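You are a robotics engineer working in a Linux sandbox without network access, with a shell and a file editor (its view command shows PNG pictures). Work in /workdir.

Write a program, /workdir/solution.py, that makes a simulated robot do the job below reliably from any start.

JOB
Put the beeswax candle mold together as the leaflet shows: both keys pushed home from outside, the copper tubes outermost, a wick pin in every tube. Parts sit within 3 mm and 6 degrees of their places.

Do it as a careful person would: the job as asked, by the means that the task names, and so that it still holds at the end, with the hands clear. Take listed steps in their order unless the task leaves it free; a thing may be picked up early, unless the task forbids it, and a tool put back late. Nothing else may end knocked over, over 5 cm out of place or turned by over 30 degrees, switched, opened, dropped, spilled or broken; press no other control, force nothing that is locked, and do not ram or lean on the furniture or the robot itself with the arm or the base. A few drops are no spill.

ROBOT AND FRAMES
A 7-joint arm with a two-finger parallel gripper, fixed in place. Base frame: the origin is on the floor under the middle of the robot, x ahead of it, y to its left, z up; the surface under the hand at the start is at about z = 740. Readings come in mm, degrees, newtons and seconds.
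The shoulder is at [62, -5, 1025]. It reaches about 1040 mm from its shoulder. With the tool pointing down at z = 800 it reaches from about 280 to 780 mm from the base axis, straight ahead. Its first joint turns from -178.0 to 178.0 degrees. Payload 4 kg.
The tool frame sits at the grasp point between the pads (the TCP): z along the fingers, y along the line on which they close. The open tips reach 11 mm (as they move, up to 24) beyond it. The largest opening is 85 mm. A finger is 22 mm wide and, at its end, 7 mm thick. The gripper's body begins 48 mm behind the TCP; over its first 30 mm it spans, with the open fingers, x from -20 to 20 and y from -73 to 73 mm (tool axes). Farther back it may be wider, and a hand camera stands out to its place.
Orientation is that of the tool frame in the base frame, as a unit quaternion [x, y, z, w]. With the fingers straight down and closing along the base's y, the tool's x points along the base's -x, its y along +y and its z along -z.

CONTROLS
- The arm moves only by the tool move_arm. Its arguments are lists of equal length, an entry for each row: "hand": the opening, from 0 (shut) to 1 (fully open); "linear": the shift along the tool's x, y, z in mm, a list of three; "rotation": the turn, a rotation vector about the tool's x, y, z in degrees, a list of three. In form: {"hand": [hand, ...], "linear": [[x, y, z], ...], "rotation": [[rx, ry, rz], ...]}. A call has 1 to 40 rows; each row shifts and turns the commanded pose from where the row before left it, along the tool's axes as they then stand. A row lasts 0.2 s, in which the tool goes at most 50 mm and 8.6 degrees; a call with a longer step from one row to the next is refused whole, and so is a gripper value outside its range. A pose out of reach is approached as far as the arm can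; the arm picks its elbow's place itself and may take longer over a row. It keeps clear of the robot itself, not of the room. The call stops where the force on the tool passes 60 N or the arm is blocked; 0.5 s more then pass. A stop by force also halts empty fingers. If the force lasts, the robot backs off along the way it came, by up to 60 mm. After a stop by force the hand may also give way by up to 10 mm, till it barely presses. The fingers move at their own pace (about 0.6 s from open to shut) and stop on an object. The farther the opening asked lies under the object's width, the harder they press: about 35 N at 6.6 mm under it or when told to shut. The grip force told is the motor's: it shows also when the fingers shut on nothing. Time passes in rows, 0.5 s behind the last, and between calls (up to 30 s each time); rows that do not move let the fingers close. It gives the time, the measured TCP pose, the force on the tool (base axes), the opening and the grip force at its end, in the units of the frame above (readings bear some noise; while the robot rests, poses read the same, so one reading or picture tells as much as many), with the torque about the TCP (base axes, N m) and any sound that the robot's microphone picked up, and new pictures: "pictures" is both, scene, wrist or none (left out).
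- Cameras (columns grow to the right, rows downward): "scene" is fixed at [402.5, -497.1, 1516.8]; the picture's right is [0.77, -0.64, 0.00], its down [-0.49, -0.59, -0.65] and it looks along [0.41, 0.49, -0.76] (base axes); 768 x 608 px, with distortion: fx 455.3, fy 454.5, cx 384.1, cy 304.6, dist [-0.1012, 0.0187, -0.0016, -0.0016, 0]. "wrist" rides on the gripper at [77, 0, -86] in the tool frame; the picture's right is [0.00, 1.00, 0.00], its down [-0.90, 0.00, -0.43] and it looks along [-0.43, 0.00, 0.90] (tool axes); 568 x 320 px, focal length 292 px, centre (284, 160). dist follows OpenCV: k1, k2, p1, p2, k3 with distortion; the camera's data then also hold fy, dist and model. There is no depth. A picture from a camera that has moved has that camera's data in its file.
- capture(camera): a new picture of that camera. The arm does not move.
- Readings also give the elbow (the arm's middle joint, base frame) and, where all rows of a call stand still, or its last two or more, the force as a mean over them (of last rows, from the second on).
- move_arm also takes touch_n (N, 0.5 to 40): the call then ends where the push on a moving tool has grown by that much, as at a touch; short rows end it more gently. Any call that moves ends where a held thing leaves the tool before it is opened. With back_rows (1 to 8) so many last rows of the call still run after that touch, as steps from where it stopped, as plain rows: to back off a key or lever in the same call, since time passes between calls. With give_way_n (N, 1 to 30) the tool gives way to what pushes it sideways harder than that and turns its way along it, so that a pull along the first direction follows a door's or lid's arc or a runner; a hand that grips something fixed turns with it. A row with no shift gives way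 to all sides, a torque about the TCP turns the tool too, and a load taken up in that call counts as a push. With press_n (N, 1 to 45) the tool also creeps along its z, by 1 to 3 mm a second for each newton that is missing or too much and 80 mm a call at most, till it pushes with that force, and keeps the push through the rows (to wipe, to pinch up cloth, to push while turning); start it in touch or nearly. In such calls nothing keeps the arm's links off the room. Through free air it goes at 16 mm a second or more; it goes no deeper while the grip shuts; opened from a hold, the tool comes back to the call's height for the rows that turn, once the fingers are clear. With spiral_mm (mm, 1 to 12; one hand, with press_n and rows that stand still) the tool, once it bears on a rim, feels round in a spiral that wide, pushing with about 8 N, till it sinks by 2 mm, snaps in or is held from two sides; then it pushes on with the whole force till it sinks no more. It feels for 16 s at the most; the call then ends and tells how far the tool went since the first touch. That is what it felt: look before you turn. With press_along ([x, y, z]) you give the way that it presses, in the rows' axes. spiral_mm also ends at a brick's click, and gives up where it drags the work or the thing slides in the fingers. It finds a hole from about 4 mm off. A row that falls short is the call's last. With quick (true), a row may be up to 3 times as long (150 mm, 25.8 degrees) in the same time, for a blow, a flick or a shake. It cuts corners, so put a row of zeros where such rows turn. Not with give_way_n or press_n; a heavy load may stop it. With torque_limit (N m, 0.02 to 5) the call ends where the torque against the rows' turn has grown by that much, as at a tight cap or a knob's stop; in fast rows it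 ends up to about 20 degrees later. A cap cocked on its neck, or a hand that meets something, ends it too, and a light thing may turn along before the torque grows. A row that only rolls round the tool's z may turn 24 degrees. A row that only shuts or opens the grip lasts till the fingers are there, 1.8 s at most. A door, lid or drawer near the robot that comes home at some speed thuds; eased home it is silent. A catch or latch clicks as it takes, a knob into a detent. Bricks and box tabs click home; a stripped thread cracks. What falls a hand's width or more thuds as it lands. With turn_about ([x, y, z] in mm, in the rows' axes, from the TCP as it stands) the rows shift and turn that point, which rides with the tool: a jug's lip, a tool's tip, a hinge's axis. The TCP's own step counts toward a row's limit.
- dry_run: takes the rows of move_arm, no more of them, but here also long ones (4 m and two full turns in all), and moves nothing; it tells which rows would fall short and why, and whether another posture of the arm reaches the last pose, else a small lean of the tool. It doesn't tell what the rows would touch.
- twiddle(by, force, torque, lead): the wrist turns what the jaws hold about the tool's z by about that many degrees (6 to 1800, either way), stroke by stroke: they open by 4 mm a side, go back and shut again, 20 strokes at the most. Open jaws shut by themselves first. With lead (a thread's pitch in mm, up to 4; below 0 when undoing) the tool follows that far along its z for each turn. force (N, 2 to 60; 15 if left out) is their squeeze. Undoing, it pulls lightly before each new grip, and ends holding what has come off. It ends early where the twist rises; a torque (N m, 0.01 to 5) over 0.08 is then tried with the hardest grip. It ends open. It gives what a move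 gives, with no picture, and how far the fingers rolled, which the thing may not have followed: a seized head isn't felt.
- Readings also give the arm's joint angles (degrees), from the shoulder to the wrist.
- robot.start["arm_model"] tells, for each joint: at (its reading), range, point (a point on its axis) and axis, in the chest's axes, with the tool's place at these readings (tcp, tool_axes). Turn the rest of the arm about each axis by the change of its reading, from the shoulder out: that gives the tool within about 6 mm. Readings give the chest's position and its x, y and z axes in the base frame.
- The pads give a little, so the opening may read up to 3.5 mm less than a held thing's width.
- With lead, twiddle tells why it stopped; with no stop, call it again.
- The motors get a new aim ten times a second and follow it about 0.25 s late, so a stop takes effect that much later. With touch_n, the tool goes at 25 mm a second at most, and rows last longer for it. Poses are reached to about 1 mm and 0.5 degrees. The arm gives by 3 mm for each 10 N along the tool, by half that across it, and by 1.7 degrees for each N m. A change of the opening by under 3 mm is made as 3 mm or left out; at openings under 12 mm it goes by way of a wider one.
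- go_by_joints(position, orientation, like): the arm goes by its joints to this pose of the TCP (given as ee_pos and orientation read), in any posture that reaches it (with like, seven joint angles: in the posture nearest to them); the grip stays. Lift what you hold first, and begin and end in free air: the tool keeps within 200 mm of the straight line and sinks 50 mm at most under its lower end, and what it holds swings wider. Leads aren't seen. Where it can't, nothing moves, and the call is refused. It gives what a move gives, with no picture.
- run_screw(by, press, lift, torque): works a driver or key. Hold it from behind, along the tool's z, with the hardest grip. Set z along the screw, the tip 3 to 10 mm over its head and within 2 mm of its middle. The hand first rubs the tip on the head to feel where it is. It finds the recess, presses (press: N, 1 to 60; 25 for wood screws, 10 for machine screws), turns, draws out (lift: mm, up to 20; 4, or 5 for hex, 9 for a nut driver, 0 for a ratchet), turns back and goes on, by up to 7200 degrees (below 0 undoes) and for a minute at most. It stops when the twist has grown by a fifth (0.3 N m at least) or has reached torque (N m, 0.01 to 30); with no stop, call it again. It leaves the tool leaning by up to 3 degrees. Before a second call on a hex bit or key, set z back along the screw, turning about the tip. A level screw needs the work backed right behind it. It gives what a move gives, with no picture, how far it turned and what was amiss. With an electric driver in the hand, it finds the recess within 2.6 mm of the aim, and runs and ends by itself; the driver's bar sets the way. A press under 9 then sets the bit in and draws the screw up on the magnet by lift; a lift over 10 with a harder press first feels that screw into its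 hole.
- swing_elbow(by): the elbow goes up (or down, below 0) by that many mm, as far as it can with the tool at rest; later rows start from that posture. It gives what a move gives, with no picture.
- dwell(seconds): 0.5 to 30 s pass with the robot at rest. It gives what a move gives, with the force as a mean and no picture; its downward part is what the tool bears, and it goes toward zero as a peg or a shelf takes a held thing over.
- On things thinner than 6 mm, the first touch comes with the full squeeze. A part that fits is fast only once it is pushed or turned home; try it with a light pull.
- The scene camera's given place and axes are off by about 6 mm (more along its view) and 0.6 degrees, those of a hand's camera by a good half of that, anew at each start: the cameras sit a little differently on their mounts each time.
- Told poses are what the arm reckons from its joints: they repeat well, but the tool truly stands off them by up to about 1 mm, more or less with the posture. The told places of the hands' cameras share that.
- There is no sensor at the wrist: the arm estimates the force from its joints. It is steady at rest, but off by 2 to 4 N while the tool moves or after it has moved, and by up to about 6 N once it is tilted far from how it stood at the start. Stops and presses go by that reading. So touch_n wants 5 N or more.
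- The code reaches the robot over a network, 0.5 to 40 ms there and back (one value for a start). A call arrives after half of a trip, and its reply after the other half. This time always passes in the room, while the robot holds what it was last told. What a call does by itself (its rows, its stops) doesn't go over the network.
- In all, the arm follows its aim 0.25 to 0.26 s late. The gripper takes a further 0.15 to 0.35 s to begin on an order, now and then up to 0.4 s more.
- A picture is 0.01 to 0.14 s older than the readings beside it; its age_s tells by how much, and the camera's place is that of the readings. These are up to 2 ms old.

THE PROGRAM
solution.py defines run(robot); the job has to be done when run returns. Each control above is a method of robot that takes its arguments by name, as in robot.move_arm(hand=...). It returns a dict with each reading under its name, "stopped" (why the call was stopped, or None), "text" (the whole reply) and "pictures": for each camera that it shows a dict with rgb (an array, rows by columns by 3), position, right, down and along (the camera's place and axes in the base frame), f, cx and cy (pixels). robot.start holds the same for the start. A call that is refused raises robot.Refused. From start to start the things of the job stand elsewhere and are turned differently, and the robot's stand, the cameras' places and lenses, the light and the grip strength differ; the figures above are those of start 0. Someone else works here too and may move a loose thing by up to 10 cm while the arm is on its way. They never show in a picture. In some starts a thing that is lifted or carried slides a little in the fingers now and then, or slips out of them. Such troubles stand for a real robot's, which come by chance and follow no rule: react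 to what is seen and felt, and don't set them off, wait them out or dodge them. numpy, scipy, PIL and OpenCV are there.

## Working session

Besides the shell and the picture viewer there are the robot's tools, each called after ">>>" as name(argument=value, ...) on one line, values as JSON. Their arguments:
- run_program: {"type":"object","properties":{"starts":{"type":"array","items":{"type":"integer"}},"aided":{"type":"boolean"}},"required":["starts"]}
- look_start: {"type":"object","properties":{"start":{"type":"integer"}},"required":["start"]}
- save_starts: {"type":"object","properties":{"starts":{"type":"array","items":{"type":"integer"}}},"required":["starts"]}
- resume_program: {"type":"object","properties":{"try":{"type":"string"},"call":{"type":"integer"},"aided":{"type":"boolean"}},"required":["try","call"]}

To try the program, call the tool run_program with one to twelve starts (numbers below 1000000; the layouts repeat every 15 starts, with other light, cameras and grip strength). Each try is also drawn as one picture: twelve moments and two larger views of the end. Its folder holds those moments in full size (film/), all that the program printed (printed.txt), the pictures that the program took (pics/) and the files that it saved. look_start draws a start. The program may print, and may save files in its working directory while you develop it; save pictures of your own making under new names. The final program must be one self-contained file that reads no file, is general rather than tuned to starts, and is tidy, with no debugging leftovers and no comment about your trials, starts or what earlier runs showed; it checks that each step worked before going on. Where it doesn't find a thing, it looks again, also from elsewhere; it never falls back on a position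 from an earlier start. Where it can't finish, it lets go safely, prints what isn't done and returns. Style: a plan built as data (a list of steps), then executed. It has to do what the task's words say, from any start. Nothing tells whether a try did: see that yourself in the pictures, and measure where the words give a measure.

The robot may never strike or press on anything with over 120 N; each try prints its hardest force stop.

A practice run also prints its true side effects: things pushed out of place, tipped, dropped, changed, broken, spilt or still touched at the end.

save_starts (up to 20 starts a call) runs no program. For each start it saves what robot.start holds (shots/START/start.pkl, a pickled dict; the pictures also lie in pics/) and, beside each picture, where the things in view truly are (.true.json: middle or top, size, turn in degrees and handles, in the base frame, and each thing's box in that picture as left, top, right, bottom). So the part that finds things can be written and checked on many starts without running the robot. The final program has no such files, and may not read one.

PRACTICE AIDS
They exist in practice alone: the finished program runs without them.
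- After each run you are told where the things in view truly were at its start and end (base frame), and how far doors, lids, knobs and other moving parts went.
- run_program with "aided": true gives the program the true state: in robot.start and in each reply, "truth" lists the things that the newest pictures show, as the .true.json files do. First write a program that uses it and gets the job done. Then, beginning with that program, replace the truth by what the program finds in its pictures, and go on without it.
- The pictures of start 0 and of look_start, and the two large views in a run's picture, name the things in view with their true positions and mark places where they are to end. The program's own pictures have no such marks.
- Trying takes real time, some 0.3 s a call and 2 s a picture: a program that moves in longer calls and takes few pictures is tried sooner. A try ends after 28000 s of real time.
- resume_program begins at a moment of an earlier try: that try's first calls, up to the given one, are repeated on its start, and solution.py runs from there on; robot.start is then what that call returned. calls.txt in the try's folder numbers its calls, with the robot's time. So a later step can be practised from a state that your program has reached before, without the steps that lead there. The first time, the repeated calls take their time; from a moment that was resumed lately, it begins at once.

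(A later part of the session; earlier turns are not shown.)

View /workdir/v/m0.png

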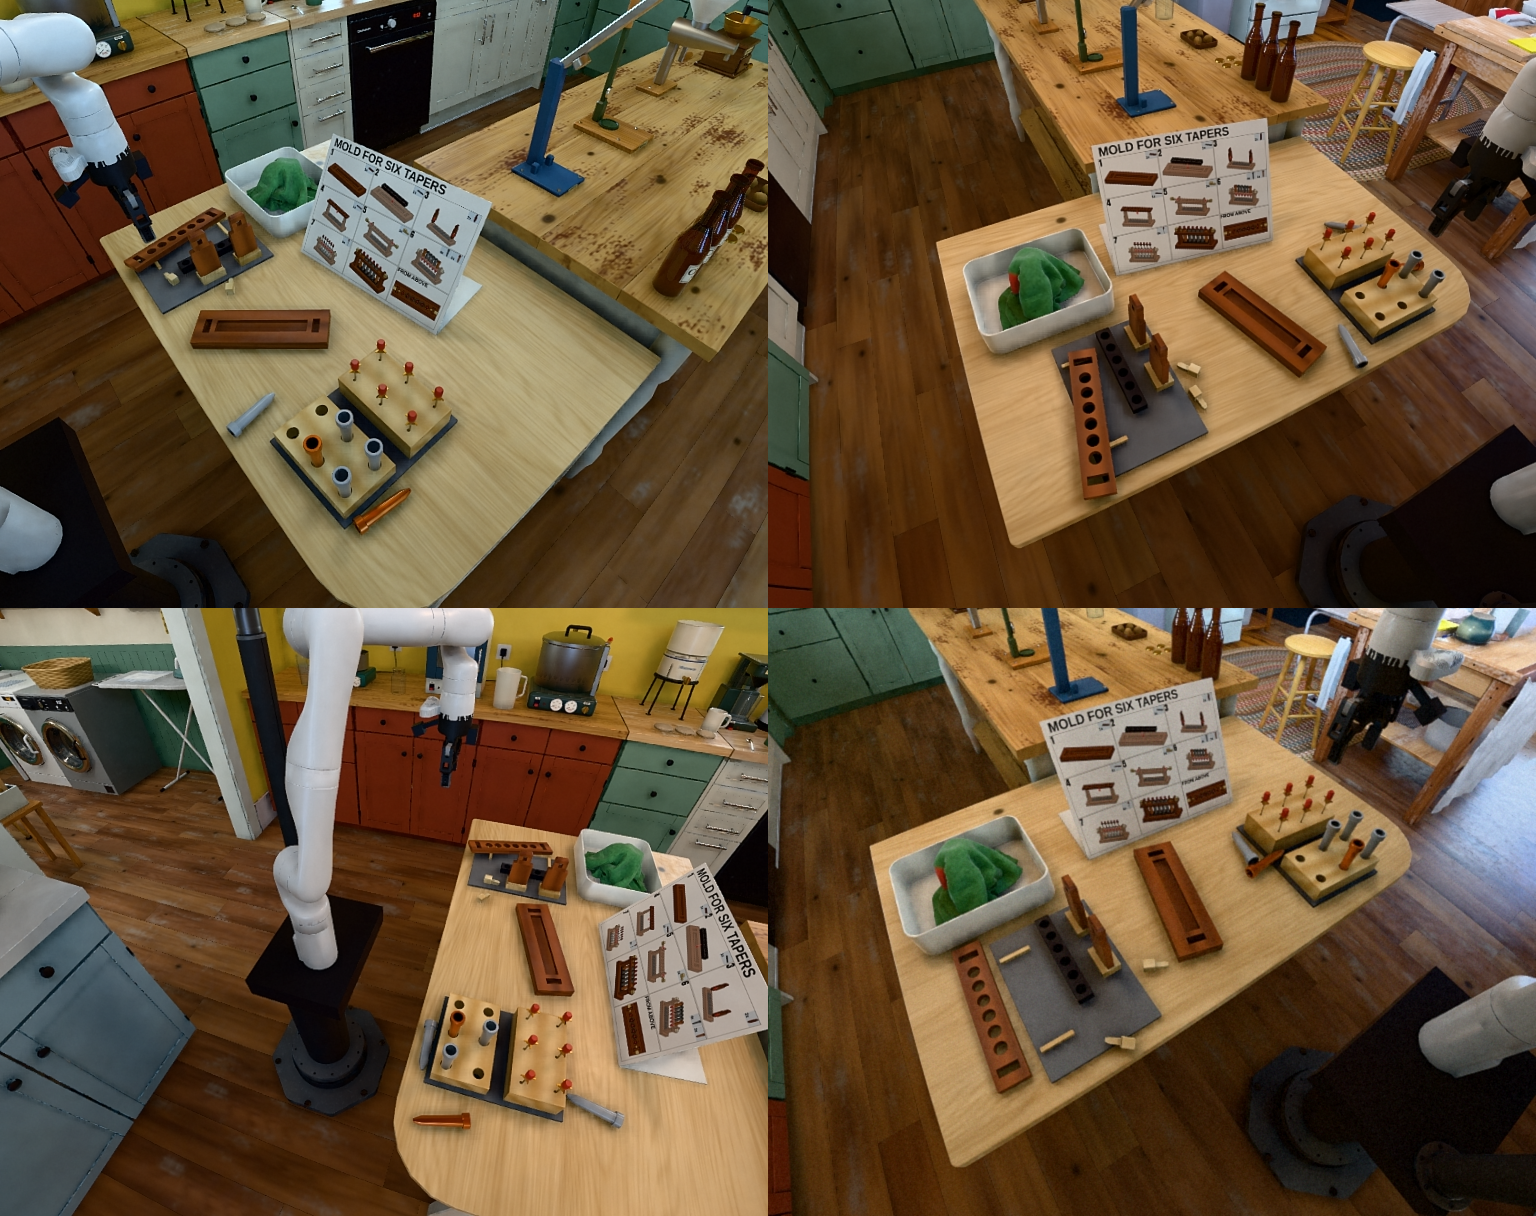

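View /workdir/v/m1.png

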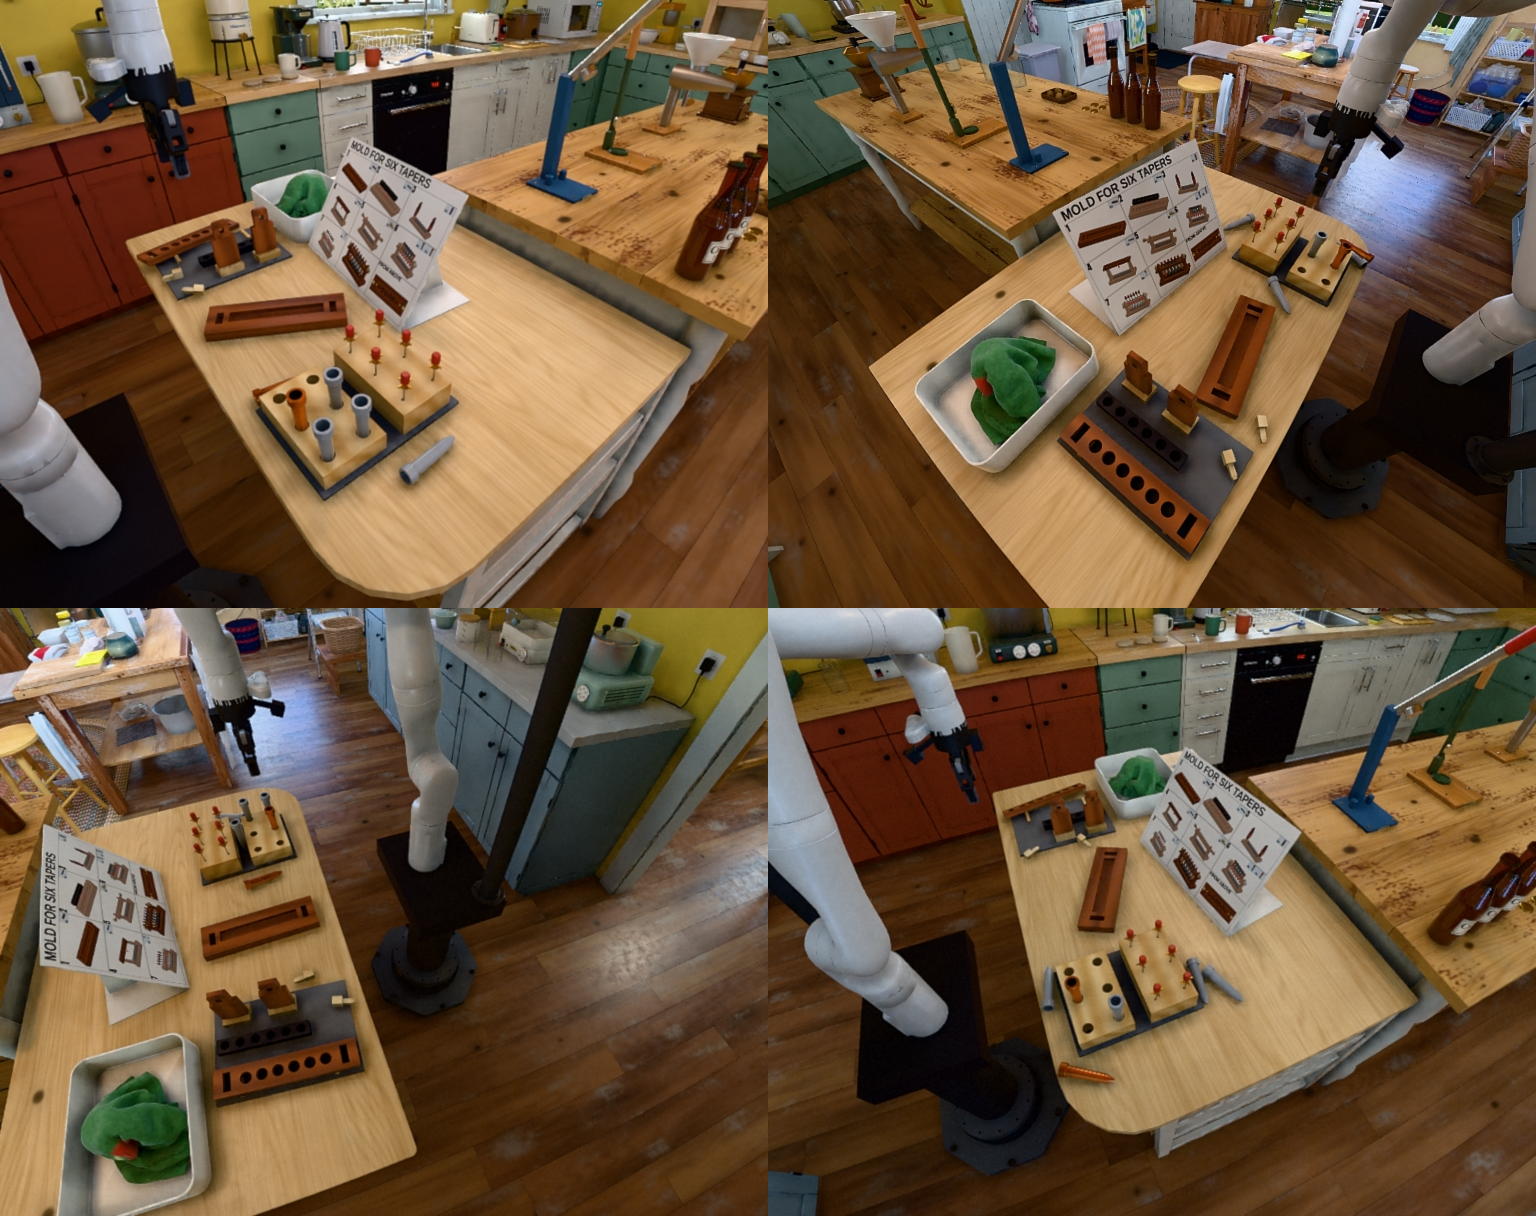

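View /workdir/v/m2.png

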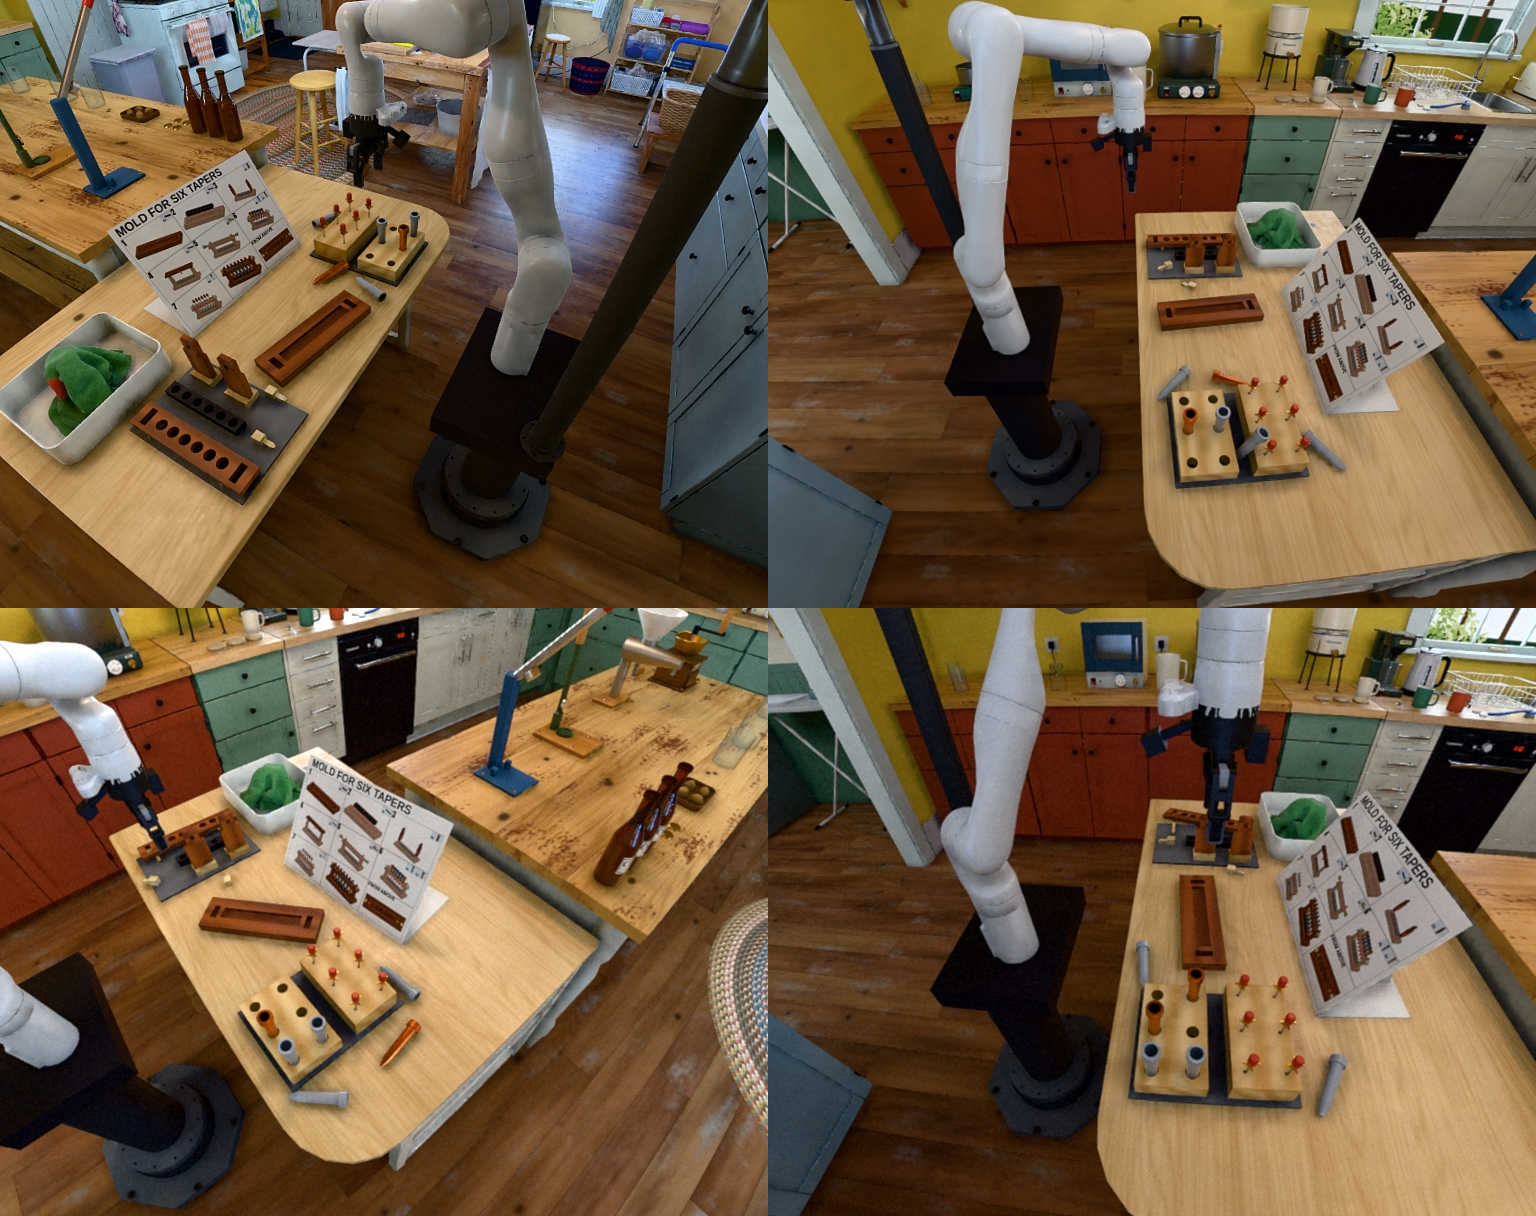

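View /workdir/v/m3.png

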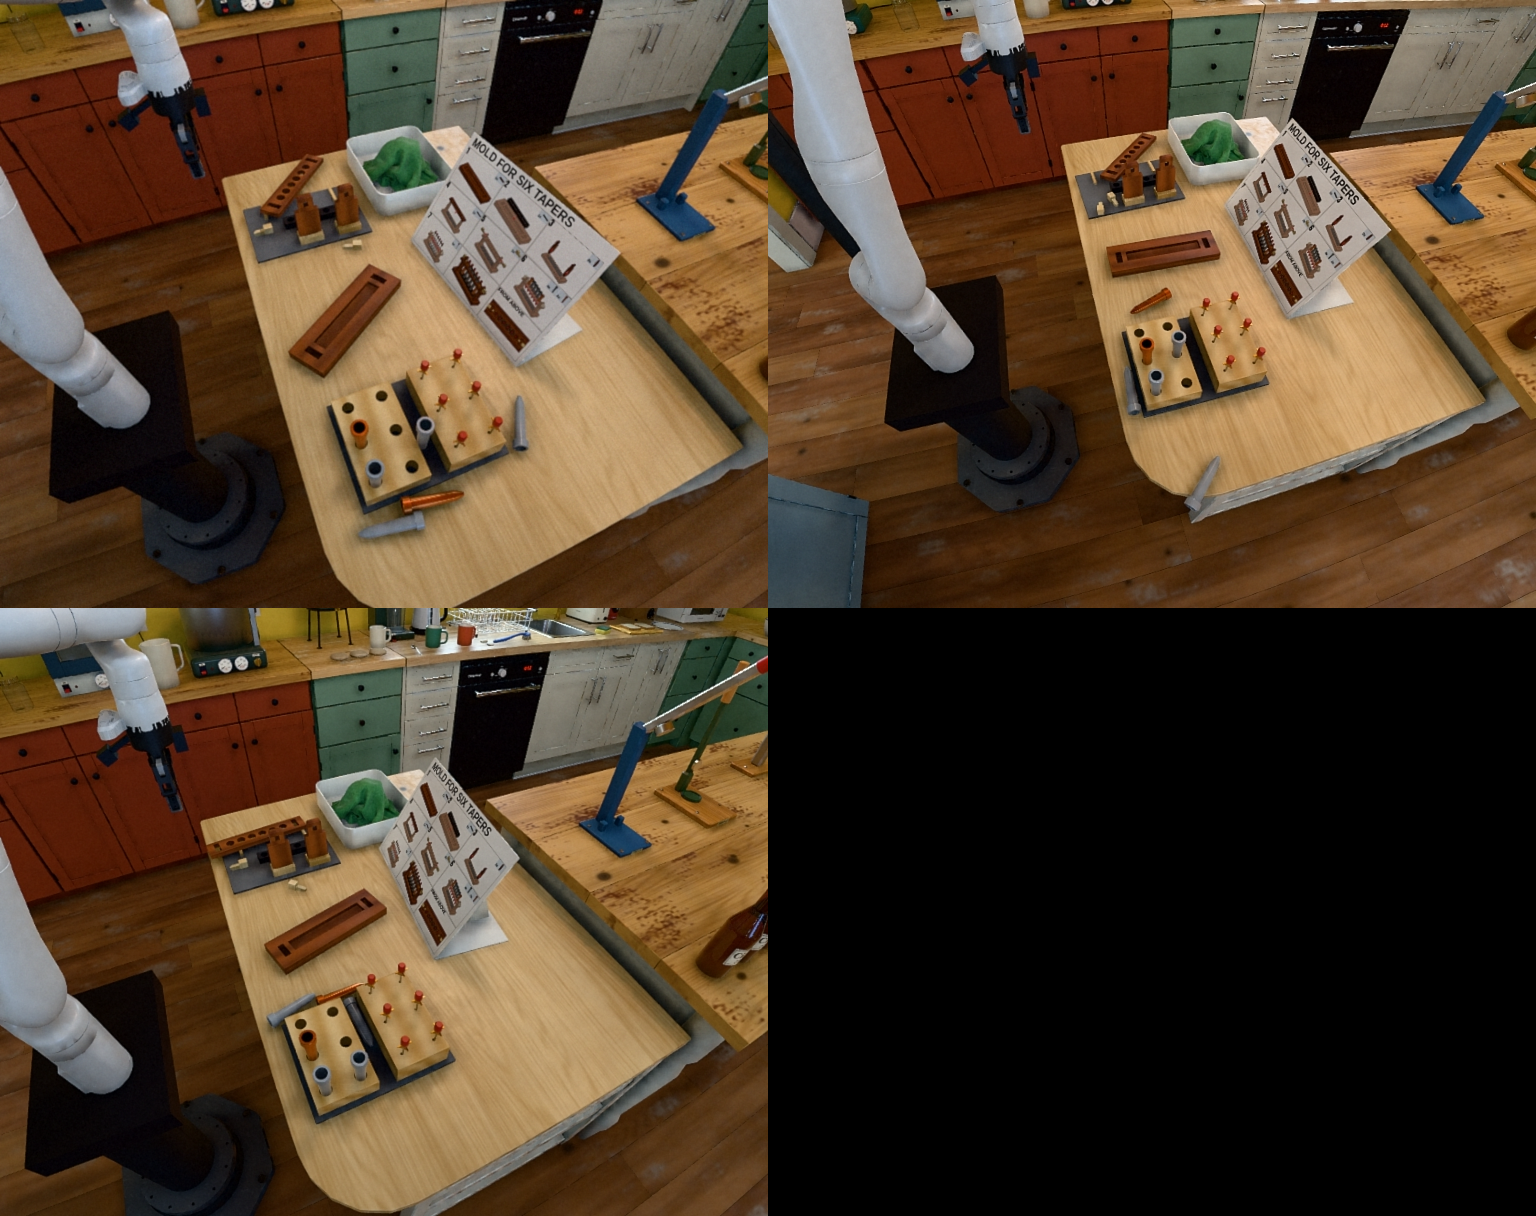

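>>> look_start(start=9)

```text
t: 0.0
ee_pos: [395.5, 279.9, 1053.1]
orientation: [0.0, 1.0, 0.0, 0.0]
contact_force: [0.0, 0.0, 0.0]
moment: [0.0, 0.0, 0.0]
width: 85.1
grasp_force: 0.1
joint angles: [30.5, 18.5, -12.9, 83.3, 4.2, 78.6, 136.4]
elbow: [176.9, 62.0, 1423.9]
chest position: [0.0, 0.0, 1024.7]
chest axes: [[1.0, -0.0004, 0.0], [0.0004, 1.0, 0.0], [0.0, 0.0, 1.0]]
pictures: runs/002_start9/pics/000_scene.png, runs/002_start9/pics/000_wrist.png
```

```bash
cd /workdir
python3 - <<'E'
import json
for s in range(15):
    t=json.load(open(f'/workdir/shots/{s}/pics/000_scene.true.json'))['things']
    print(s,[(x['name'][:6],[int(v) for v in x['centre']],int(x['yaw']),x['tilt']) for x in t if ('tube' in x['name'] and x['tilt']<10) or 'copper' in x['name']], [(x['centre'][:2],x['yaw'],x['tilt']) for x in t if 'pin' in x['name']][:1])
E
```

```text
0 [('copper', [506, -198, 802], -87, 0), ('pewter', [510, -268, 802], -87, 0), ('pewter', [571, -194, 802], -87, 0), ('pewter', [575, -264, 802], -87, 0)] [([648.0, -121.0], -87.0, 2)]
1 [('copper', [547, -93, 802], 115, 0), ('pewter', [480, -165, 802], -90, 0), ('pewter', [545, -165, 802], -90, 0)] [([625.0, -26.0], -90.0, 2)]
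2 [('copper', [429, -131, 802], -90, 0), ('pewter', [428, -201, 802], -90, 0), ('pewter', [494, -132, 802], -90, 0)] [([576.0, -64.0], -90.0, 2)]
3 [('copper', [430, -126, 802], -94, 0), ('pewter', [425, -196, 802], -94, 0), ('pewter', [495, -131, 802], -94, 0), ('pewter', [490, -200, 802], -94, 0)] [([581.0, -68.0], -94.0, 2)]
4 [('copper', [378, -77, 802], -88, 0), ('pewter', [381, -147, 802], -88, 0), ('pewter', [443, -75, 802], -88, 0), ('pewter', [446, -145, 802], -88, 0)] [([522.0, -4.0], -88.0, 2)]
5 [('copper', [380, -95, 802], -90, 0), ('pewter', [445, -95, 802], -90, 0)] [([526.0, -27.0], -90.0, 2)]
6 [('copper', [446, -240, 802], -87, 0), ('pewter', [450, -310, 802], -87, 0), ('pewter', [545, -217, 802], -92, 0), ('pewter', [515, -306, 802], -87, 0)] [([588.0, -163.0], -87.0, 2)]
7 [('copper', [385, -100, 802], -89, 0), ('pewter', [451, -169, 802], -89, 0)] [([529.0, -29.0], -89.0, 2)]
8 [('copper', [430, -195, 802], -90, 0), ('pewter', [430, -265, 802], -90, 0), ('pewter', [495, -195, 802], -90, 0)] [([575.0, -127.0], -90.0, 2)]
9 [('copper', [497, -295, 802], -89, 0), ('pewter', [562, -294, 802], -89, 0)] [([643.0, -224.0], -89.0, 2)]
10 [('copper', [431, -285, 802], -89, 0), ('pewter', [432, -355, 802], -89, 0), ('pewter', [497, -355, 802], -89, 0)] [([577.0, -215.0], -89.0, 2)]
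11 [('copper', [380, -195, 802], -90, 0), ('pewter', [380, -265, 802], -90, 0), ('pewter', [445, -265, 802], -90, 0)] [([526.0, -126.0], -90.0, 2)]
12 [('copper', [464, -246, 802], -90, 0), ('pewter', [464, -316, 802], -90, 0), ('pewter', [564, -281, 802], 147, 0)] [([610.0, -178.0], -90.0, 2)]
13 [('copper', [480, -145, 802], -90, 0), ('pewter', [480, -215, 802], -90, 0), ('pewter', [545, -145, 802], -90, 0)] [([626.0, -77.0], -90.0, 2)]
14 [('copper', [430, -145, 802], -90, 0), ('pewter', [430, -215, 802], -90, 0), ('pewter', [495, -215, 802], -90, 0)] [([576.0, -77.0], -90.0, 2)]
```

```bash
cd /workdir; python3 -c "
from PIL import Image
im=Image.open('runs/002_start9/pics/000_scene.png'); print(im.size)
im.crop((250,180,768,560)).resize((1554,1140),Image.LANCZOS).save('v/a.png')"; ls runs/*
```

```text
(768, 608)
pics
```

View /workdir/v/a.png

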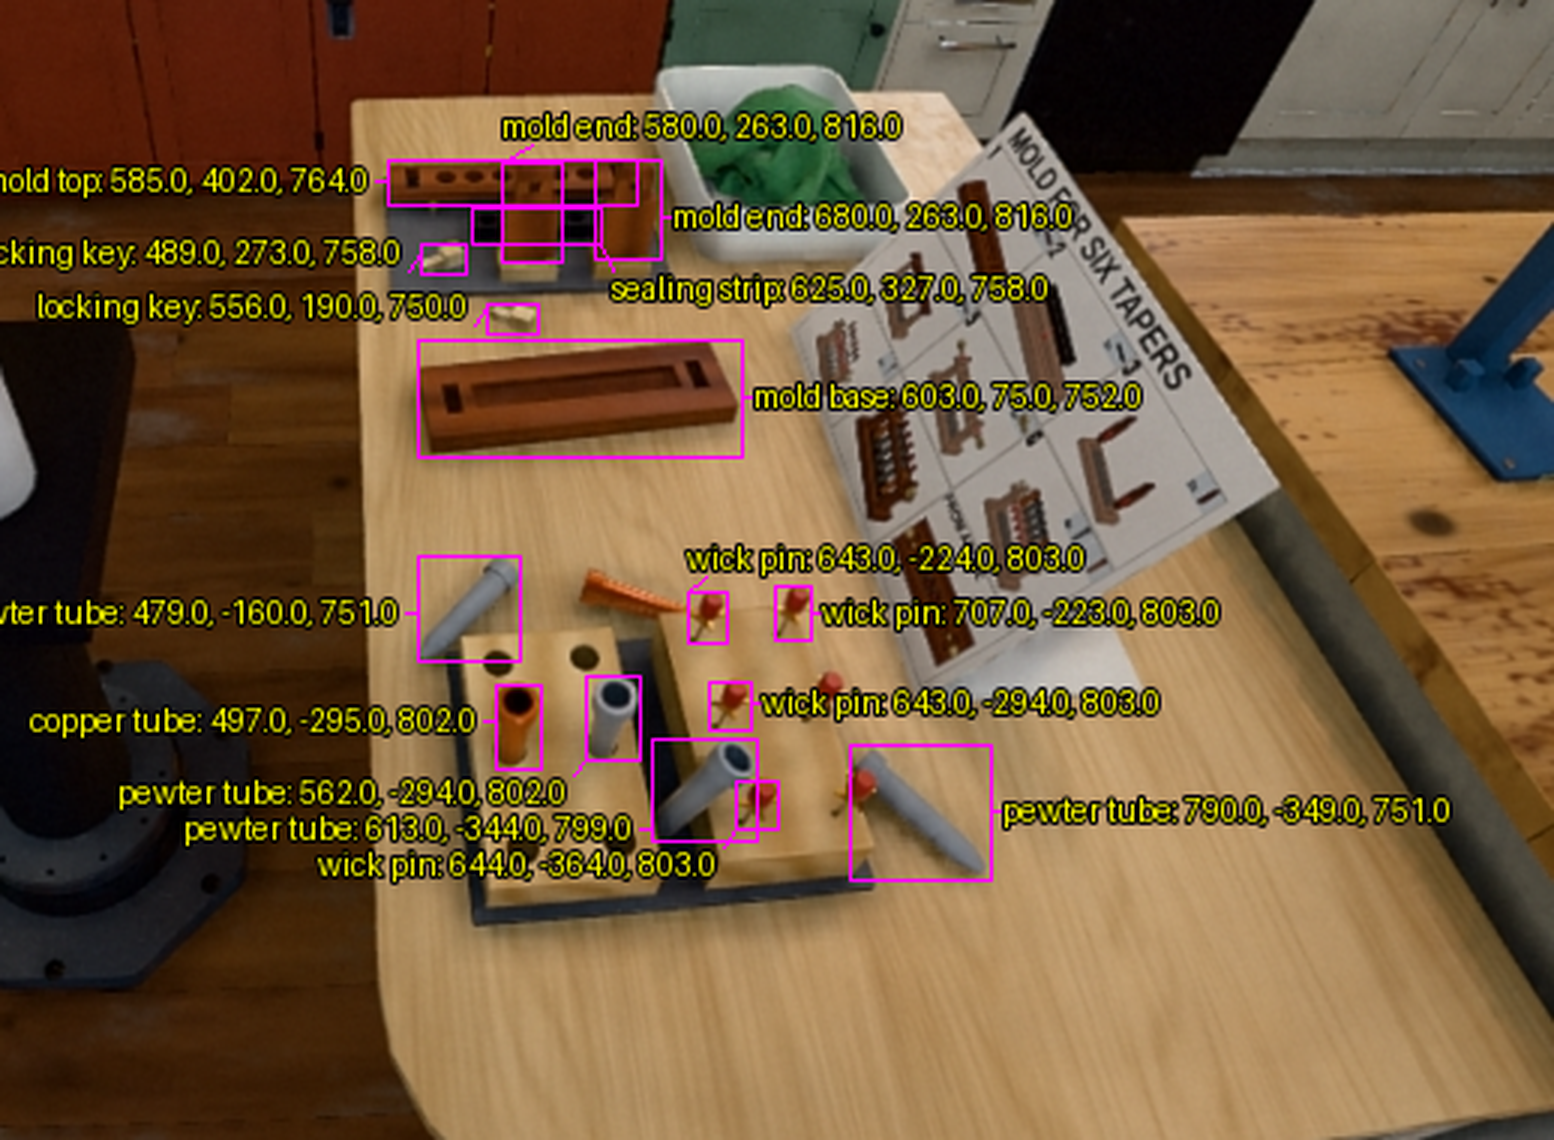

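```bash
cd /workdir; cat > dev/xlib.py <<'E'
import numpy as np, pickle, json, time
from scipy.spatial.transform import Rotation as Rot
np.set_printoptions(precision=2, suppress=True, linewidth=160)
CAM=np.array([77.,0,-86])
def down(yaw):
    """tool x (camera side) points along yaw"""
    c,s=np.cos(np.radians(yaw)),np.sin(np.radians(yaw))
    x=np.array([c,s,0]);z=np.array([0,0,-1.]);return np.column_stack([x,np.cross(z,x),z])
def ry(a): return Rot.from_euler('y',a,degrees=True).as_matrix()
def rx(a): return Rot.from_euler('x',a,degrees=True).as_matrix()
def rz(a): return Rot.from_euler('z',a,degrees=True).as_matrix()
class Arm:
    def __init__(s,robot):
        s.r=robot; s.take(robot.start); s.hand=min(1,robot.start['width']/85); s.n=0
    def take(s,d):
        s.d=d; s.p=np.array(d['ee_pos'],float); s.R=Rot.from_quat(d['orientation']).as_matrix(); return d
    def rows(s,p,R,step=45,astep=8):
        rv=Rot.from_matrix(s.R.T@R).as_rotvec(degrees=True); dp=np.array(p)-s.p
        n=max(1,int(np.ceil(max(np.linalg.norm(dp)/step,np.linalg.norm(rv)/astep))))
        L=[];Q=[];C=s.R.copy()
        for i in range(n):
            L.append((C.T@dp/n).tolist());Q.append((rv/n).tolist());C=C@Rot.from_rotvec(rv/n,degrees=True).as_matrix()
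        return L,Q
    def go(s,p,R=None,hand=None,step=45,astep=8,pictures='none',v=True,**k):
        if R is None:R=s.R
        if hand is not None:s.hand=hand
        L,Q=s.rows(p,R,step,astep)
        while L:
            d=s.take(s.r.move_arm(hand=[s.hand]*len(L[:40]),linear=L[:40],rotation=Q[:40],pictures=pictures,**k));L=L[40:];Q=Q[40:]
            if d['stopped']:break
        if v: print('go',np.array(p,float),'err',s.p-p,'aerr',Rot.from_matrix(R.T@s.R).as_rotvec(degrees=True),'F',d['contact_force'],'w',d['width'],'q',d['joint angles'],d['stopped'],'t',d['t'])
        return d
    def grip(s,w):
        s.hand=min(1,max(0,w/85)); d=s.take(s.r.move_arm(hand=[s.hand],linear=[[0,0,0]],rotation=[[0,0,0]],pictures='none'))
        print('grip',w,'w',d['width'],'gf',d['grasp_force'],'F',d['contact_force'],d['stopped']);return d
    def snap(s,name,cam='wrist'):
        d=s.r.capture(camera=cam); pic=d['pictures'][cam]
        pickle.dump(dict(pic=pic,p=s.p,R=s.R,width=s.d['width'],truth=d.get('truth')),open(f'{name}.pkl','wb'));return d
    def look(s,name,target,dist,yaw,elev):
        """camera looks at target from dist, camera at azimuth yaw of the target, elevation elev"""
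        R=down(yaw)@ry(elev-64.5)  if False else down(yaw)@ry(-(64.5-elev))
        a=R@np.array([-.4312,0,.9022]); c=np.array(target)-a*dist
        s.go(c-R@CAM,R); s.r.dwell(seconds=0.5); return s.snap(name)
E
cat > dev/e1.py <<'E'
def run(robot):
    A=Arm(robot)
    print(robot.start.get('truth'))
    print([k for k in robot.start])
    A.go([473,200,1050],down(180))
    print(A.d['text'])
    A.go([473,200,1050],down(180))
    A.go([473,200,1050],down(180)@ry(-20))
    print(A.R)
    d=A.snap('a')
    print(d.keys(), d['text'])
    A.go([473,200,1050],down(180)@ry(20))
    print(A.R)
    d=A.snap('b')
    A.go([473,200,1050],down(180))
    for w in (60,40,20,10,0,85):
        A.grip(w); A.snap('w%d'%w)
    t=time.time(); c=time.process_time()
    x=np.random.rand(1000,1000); 
    for i in range(10): x@x
    print(time.time()-t,time.process_time()-c)
    import os; print(os.getcwd(),os.cpu_count())
E
cat dev/xlib.py dev/e1.py > solution.py
```

```text
(no output)
```

>>> run_program(starts=[0], aided=true)

```text
start 0: the program ran to its end; ended at 13 s after 19 calls; force stops 0; side effects: none; picture: runs/003_start0/film.png
truly, at the start (base frame, mm): mold base middle [589.0, 135.0, 752.0], turned -40.0 degrees; sealing strip middle [625.0, 427.0, 758.0], turned 0.0 degrees; mold end middle [580.0, 363.0, 816.0], turned -90.0 degrees; locking key middle [599.0, 303.0, 750.0], turned -122.0 degrees; mold end middle [680.0, 363.0, 816.0], turned -90.0 degrees; locking key middle [496.0, 417.0, 758.0], turned -77.0 degrees; mold top middle [571.0, 545.0, 759.0], turned -164.0 degrees; copper tube middle [506.0, -198.0, 802.0], turned -87.0 degrees; wick pin middle [648.0, -121.0, 803.0], turned -87.0 degrees; pewter tube middle [472.0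, -28.0, 751.0], turned 114.0 degrees; wick pin middle [652.0, -191.0, 803.0], turned -87.0 degrees; pewter tube middle [510.0, -268.0, 802.0], turned -87.0 degrees; wick pin middle [656.0, -261.0, 803.0], turned -87.0 degrees; pewter tube middle [571.0, -194.0, 802.0], turned -87.0 degrees; wick pin middle [712.0, -117.0, 803.0], turned -87.0 degrees; pewter tube middle [575.0, -264.0, 802.0], turned -87.0 degrees
truly, at the end (base frame, mm): mold base middle [589.0, 135.0, 752.0], turned -40.0 degrees; sealing strip middle [625.0, 427.0, 758.0], turned 0.0 degrees; mold end middle [580.0, 363.0, 816.0], turned -90.0 degrees; locking key middle [599.0, 303.0, 750.0], turned -122.0 degrees; mold end middle [680.0, 363.0, 816.0], turned -90.0 degrees; locking key middle [496.0, 417.0, 758.0], turned -77.0 degrees; mold top middle [571.0, 545.0, 759.0], turned -164.0 degrees; copper tube middle [506.0, -198.0, 802.0], turned -87.0 degrees; wick pin middle [648.0, -121.0, 803.0], turned -87.0 degrees; pewter tube middle [472.0, -28.0, 751.0], turned 114.0 degrees; wick pin middle [652.0, -191.0, 803.0], turned -87.0 degrees; pewter tube middle [510.0, -268.0, 802.0], turned -87.0 degrees; wick pin middle [656.0, -261.0, 803.0], turned -87.0 degrees; pewter tube middle [571.0, -194.0, 802.0], turned -87.0 degrees; wick pin middle [712.0, -117.0, 803.0], turned -87.0 degrees; pewter tube middle [575.0, -264.0, 802.0], turned -87.0 degrees
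 'tilt': 0, 'foot_top_z': [748.0, 856.0]}, {'name': 'wick pin', 'centre': [656.0, -261.0, 803.0], 'size': [26.0, 26.0, 111.0], 'yaw': -87.0, 'tilt': 2, 'foot_top_z': [747.0, 860.0]}, {'name': 'pewter tube', 'centre': [571.0, -194.0, 802.0], 'size': [29.0, 28.0, 108.0], 'yaw': -87.0, 'tilt': 0, 'foot_top_z': [748.0, 856.0]}, {'name': 'wick pin', 'centre': [712.0, -117.0, 803.0], 'size': [26.0, 26.0, 111.0], 'yaw': -87.0, 'tilt': 2, 'foot_top_z': [748.0, 859.0]}, {'name': 'pewter tube', 'centre': [575.0, -264.0, 802.0], 'size': [29.0, 28.0, 108.0], 'yaw': -87.0, 'tilt': 0, 'foot_top_z': [748.0, 856.0]}]
['stopped', 'text', 't', 'ee_pos', 'orientation', 'contact_force', 'moment', 'width', 'grasp_force', 'joint angles', 'elbow', 'chest position', 'chest axes', 'truth', 'pictures', 'arm_model']
go [ 473.  200. 1050.] err [-0.6 -0.3  0.5] aerr [-0.23  0.    0.11] F [-0.2, -2.6, 2.8] w 85.3 q [14.7, 21.7, -16.3, 79.6, 5.9, 79.4, 148.9] None t 0.9
t: 0.9
ee_pos: [472.4, 199.7, 1050.5]
orientation: [0.001, 1.0, 0.002, 0.0]
contact_force: [-0.2, -2.6, 2.8]
moment: [0.42, -0.03, 0.06]
width: 85.3
grasp_force: 0.0
joint angles: [14.7, 21.7, -16.3, 79.6, 5.9, 79.4, 148.9]
elbow: [211.1, 34.1, 1416.1]
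joints allow a turn about the tool's z of: [360.0, -30.0]
chest position: [0.1, -0.1, 1024.8]
chest axes: [[1.0, 0.0, 0.0], [0.0, 1.0, 0.0], [0.0, 0.0, 1.0]]
go [ 473.  200. 1050.] err [ 0.3  0.7 -0.2] aerr [0.   0.   0.11] F [-0.9, -2.6, 3.3] w 85.3 q [15.0, 22.0, -16.2, 79.3, 6.1, 79.6, 148.7] None t 1.6
go [ 473.  200. 1050.] err [0.6 0.2 0.7] aerr [ 0.28 -0.17 -0.4 ] F [-0.1, -2.3, 2.4] w 85.3 q [19.6, 10.2, -16.0, 98.5, 17.4, 56.2, 137.7] None t 2.9
[[-0.94 -0.    0.34]
 [-0.01  1.   -0.  ]
 [-0.34 -0.01 -0.94]]
dict_keys(['stopped', 'text', 'taken', 'truth', 'pictures']) taken
go [ 473.  200. 1050.] err [-0.3 -0.2  0. ] aerr [-0.41  0.04 -0.31] F [-2.2, -2.9, 2.6] w 85.3 q [12.5, 36.3, -17.1, 59.6, 0.5, 103.0, 152.2] None t 4.6
[[-0.94 -0.   -0.34]
 [-0.01  1.    0.01]
 [ 0.34  0.01 -0.94]]
go [ 473.  200. 1050.] err [ 0.1  0.2 -1.2] aerr [ 0.23 -0.    0.11] F [2.2, -2.0, 1.3] w 85.3 q [16.0, 22.0, -14.8, 79.4, 5.8, 79.5, 149.0] None t 5.7
grip 60 w 60.1 gf 0.0 F [1.6, -2.0, 1.3] None
grip 40 w 39.9 gf 0.0 F [1.7, -2.0, 1.2] None
grip 20 w 19.9 gf 0.0 F [1.7, -2.0, 1.3] None
grip 10 w 10.1 gf 0.0 F [1.7, -2.0, 1.3] None
grip 0 w 0.0 gf 26.9 F [1.7, -2.0, 1.3] None
grip 85 w 85.3 gf 0.0 F [1.7, -2.1, 1.2] None
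0.2851247787475586 0.284708909
/workdir/runs/003_start0 2
```

```bash
cd /workdir; cat > dev/e2.py <<'E'
def run(robot):
    A=Arm(robot)
    def raw(l,r=(0,0,0),n=1,**k):
        d=A.take(robot.move_arm(hand=[A.hand]*n,linear=[list(l)]*n,rotation=[list(r)]*n,pictures='none',**k))
        print('raw',l,r,n,A.p,Rot.from_matrix(down(180).T@A.R).as_rotvec(degrees=True),d['contact_force'],d['t'])
    raw((0,0,0));raw((0,0,0),n=5)
    for i in range(3):
        raw((0,-40,0),n=3);raw((0,0,0),n=3);raw((0,40,0),n=3);raw((0,0,0),n=3)
    for i in range(8): raw((0.3,0,0))
    for i in range(8): raw((0,0.3,0))
    for i in range(8): raw((0,0,0.3))
    for i in range(8): raw((0,0,0),(0.2,0,0))
    for i in range(8): raw((0,0,0),(0,0,0.2))
    A.go([473,200,1050],down(180))
    # leaflet
    for i,(t,dist,el) in enumerate([([830,120,900],330,25),([830,180,900],200,25),([830,60,900],200,25),([830,180,830],200,30),([830,60,830],200,30)]):
        A.look('leaf%d'%i,t,dist,180,el)
    A.go([473,0,1100],down(180))
    # the hand in front of the scene camera
    for i,y in enumerate((180,135,90,45,0,-45)):
        A.go([560,-250,1120],down(y)); A.snap('hand%d'%i,'scene')
E
cat dev/xlib.py dev/e2.py > solution.py
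```

```text
(no output)
```

>>> run_program(starts=[0])

```text
start 0: the program ran to its end; ended at 72 s after 83 calls; force stops 0; side effects: none; picture: runs/004_start0/film.png
truly, at the start (base frame, mm): mold base middle [589.0, 135.0, 752.0], turned -40.0 degrees; sealing strip middle [625.0, 427.0, 758.0], turned 0.0 degrees; mold end middle [580.0, 363.0, 816.0], turned -90.0 degrees; locking key middle [599.0, 303.0, 750.0], turned -122.0 degrees; mold end middle [680.0, 363.0, 816.0], turned -90.0 degrees; locking key middle [496.0, 417.0, 758.0], turned -77.0 degrees; mold top middle [571.0, 545.0, 759.0], turned -164.0 degrees; copper tube middle [506.0, -198.0, 802.0], turned -87.0 degrees; wick pin middle [648.0, -121.0, 803.0], turned -87.0 degrees; pewter tube middle [472.0, -28.0, 751.0], turned 114.0 degrees; wick pin middle [652.0, -191.0, 803.0], turned -87.0 degrees; pewter tube middle [510.0, -268.0, 802.0], turned -87.0 degrees; wick pin middle [656.0, -261.0, 803.0], turned -87.0 degrees; pewter tube middle [571.0, -194.0, 802.0], turned -87.0 degrees; wick pin middle [712.0, -117.0, 803.0], turned -87.0 degrees; pewter tube middle [575.0, -264.0, 802.0], turned -87.0 degrees
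truly, at the end (base frame, mm): mold base middle [589.0, 135.0, 752.0], turned -40.0 degrees; sealing strip middle [625.0, 427.0, 758.0], turned 0.0 degrees; mold end middle [580.0, 363.0, 816.0], turned -90.0 degrees; locking key middle [599.0, 303.0, 750.0], turned -122.0 degrees; mold end middle [680.0, 363.0, 816.0], turned -90.0 degrees; locking key middle [496.0, 417.0, 758.0], turned -77.0 degrees; mold top middle [571.0, 545.0, 759.0], turned -164.0 degrees; copper tube middle [506.0, -198.0, 802.0], turned -87.0 degrees; wick pin middle [648.0, -121.0, 803.0], turned -87.0 degrees; pewter tube middle [472.0, -28.0, 751.0], turned 114.0 degrees; wick pin middle [652.0, -191.0, 803.0], turned -87.0 degrees; pewter tube middle [510.0, -268.0, 802.0], turned -87.0 degrees; wick pin middle [656.0, -261.0, 803.0], turned -87.0 degrees; pewter tube middle [571.0, -194.0, 802.0], turned -87.0 degrees; wick pin middle [712.0, -117.0, 803.0], turned -87.0 degrees; pewter tube middle [575.0, -264.0, 802.0], turned -87.0 degrees
.1, 0.5] 41.1
raw (0, 0, 0) (0, 0, 0.2) 1 [ 470.5  270.2 1022. ] [ 1.38 -0.23  0.57] [0.0, 1.1, 0.6] 41.8
raw (0, 0, 0) (0, 0, 0.2) 1 [ 470.5  270.3 1022. ] [ 1.37 -0.23  1.15] [0.0, 0.7, 0.7] 42.5
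raw (0, 0, 0) (0, 0, 0.2) 1 [ 470.5  270.2 1022. ] [ 1.37 -0.23  1.15] [-0.1, 0.7, 0.8] 43.2
raw (0, 0, 0) (0, 0, 0.2) 1 [ 470.4  270.3 1022. ] [ 1.37 -0.23  1.6 ] [-0.1, -0.5, 0.2] 43.9
raw (0, 0, 0) (0, 0, 0.2) 1 [ 470.5  270.2 1022.1] [ 1.37 -0.23  1.6 ] [-0.1, -0.5, 0.3] 44.6
go [ 473.  200. 1050.] err [-0.2  0.1  0.1] aerr [0.   0.   0.11] F [-0.1, -1.2, 0.0] w 85.3 q [14.9, 21.9, -16.2, 79.4, 6.1, 79.6, 148.7] None t 45.5
go [ 644.94  120.   1021.84] err [ 0.26  0.1  -0.04] aerr [ 0.14  0.24 -0.29] F [1.9, 0.6, 4.7] w 85.3 q [9.0, 19.7, -10.7, 101.3, 36.4, 25.8, 133.8] None t 47.0
go [762.8  180.   966.99] err [0.6  0.2  0.01] aerr [0.04 0.09 0.11] F [0.8, -2.7, 4.1] w 85.3 q [14.1, 38.9, -9.3, 79.6, 39.3, 29.2, 131.2] None t 49.4
go [762.8   60.   966.99] err [ 0.    1.5  -0.59] aerr [-0.11 -0.02  0.04] F [2.8, -3.1, 4.9] w 85.3 q [-3.3, 36.4, -16.5, 86.0, 37.7, 23.0, 142.9] None t 52.2
go [768.89 180.   902.6 ] err [ 0.51 -1.9   0.2 ] aerr [ 0.25 -0.41  0.04] F [1.9, -2.2, 2.5] w 85.3 q [13.2, 45.2, -9.8, 77.2, 37.8, 29.2, 133.1] None t 54.4
go [768.89  60.   902.6 ] err [-0.09  0.5   0.8 ] aerr [-0.03  0.2  -0.11] F [1.3, -3.0, 2.7] w 85.3 q [-3.4, 43.2, -17.0, 82.7, 37.2, 24.8, 144.6] None t 56.7
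go [ 473.    0. 1100.] err [ 0.3 -0.2 -1. ] aerr [-0.34 -0.34 -0.11] F [0.5, -0.6, 1.0] w 85.3 q [-26.0, 16.7, -35.4, 80.2, 9.3, 85.8, 171.2] None t 60.0
go [ 560. -250. 1120.] err [-7.3 18.6 -2. ] aerr [ 0.46  0.34 -0.  ] F [0.4, -1.7, 1.0] w 85.3 q [-47.4, 53.8, -93.7, 44.7, 65.2, 117.5, 175.4] None t 62.2
go [ 560. -250. 1120.] err [ 0.1 -0.2 -0.4] aerr [-0.17  0.19  0.03] F [1.7, -1.0, 1.3] w 85.3 q [-45.7, 49.1, -74.3, 39.0, 51.6, 112.4, 139.7] None t 64.7
go [ 560. -250. 1120.] err [-0.2 -0.4  0.7] aerr [0.  0.  0.4] F [-0.6, -2.0, 1.6] w 85.3 q [-45.0, 47.0, -67.3, 39.1, 46.1, 110.5, 96.1] None t 66.5
go [ 560. -250. 1120.] err [ 0.  -0.1  0.2] aerr [ 0.    0.   -0.18] F [0.9, -0.7, 3.2] w 85.3 q [-44.1, 45.5, -60.8, 39.2, 41.2, 108.9, 53.6] None t 68.2
go [ 560. -250. 1120.] err [0.3 0.1 0.3] aerr [-0.23  0.    0.11] F [0.8, -2.8, 2.3] w 85.3 q [-42.7, 43.6, -53.4, 39.5, 35.6, 107.2, 10.4] None t 69.9
go [ 560. -250. 1120.] err [ 0.8 -0.3  0.5] aerr [0.15 0.06 0.13] F [1.8, -1.6, 0.8] w 85.3 q [-40.8, 41.7, -43.7, 39.6, 28.3, 105.5, -31.6] None t 71.7
```

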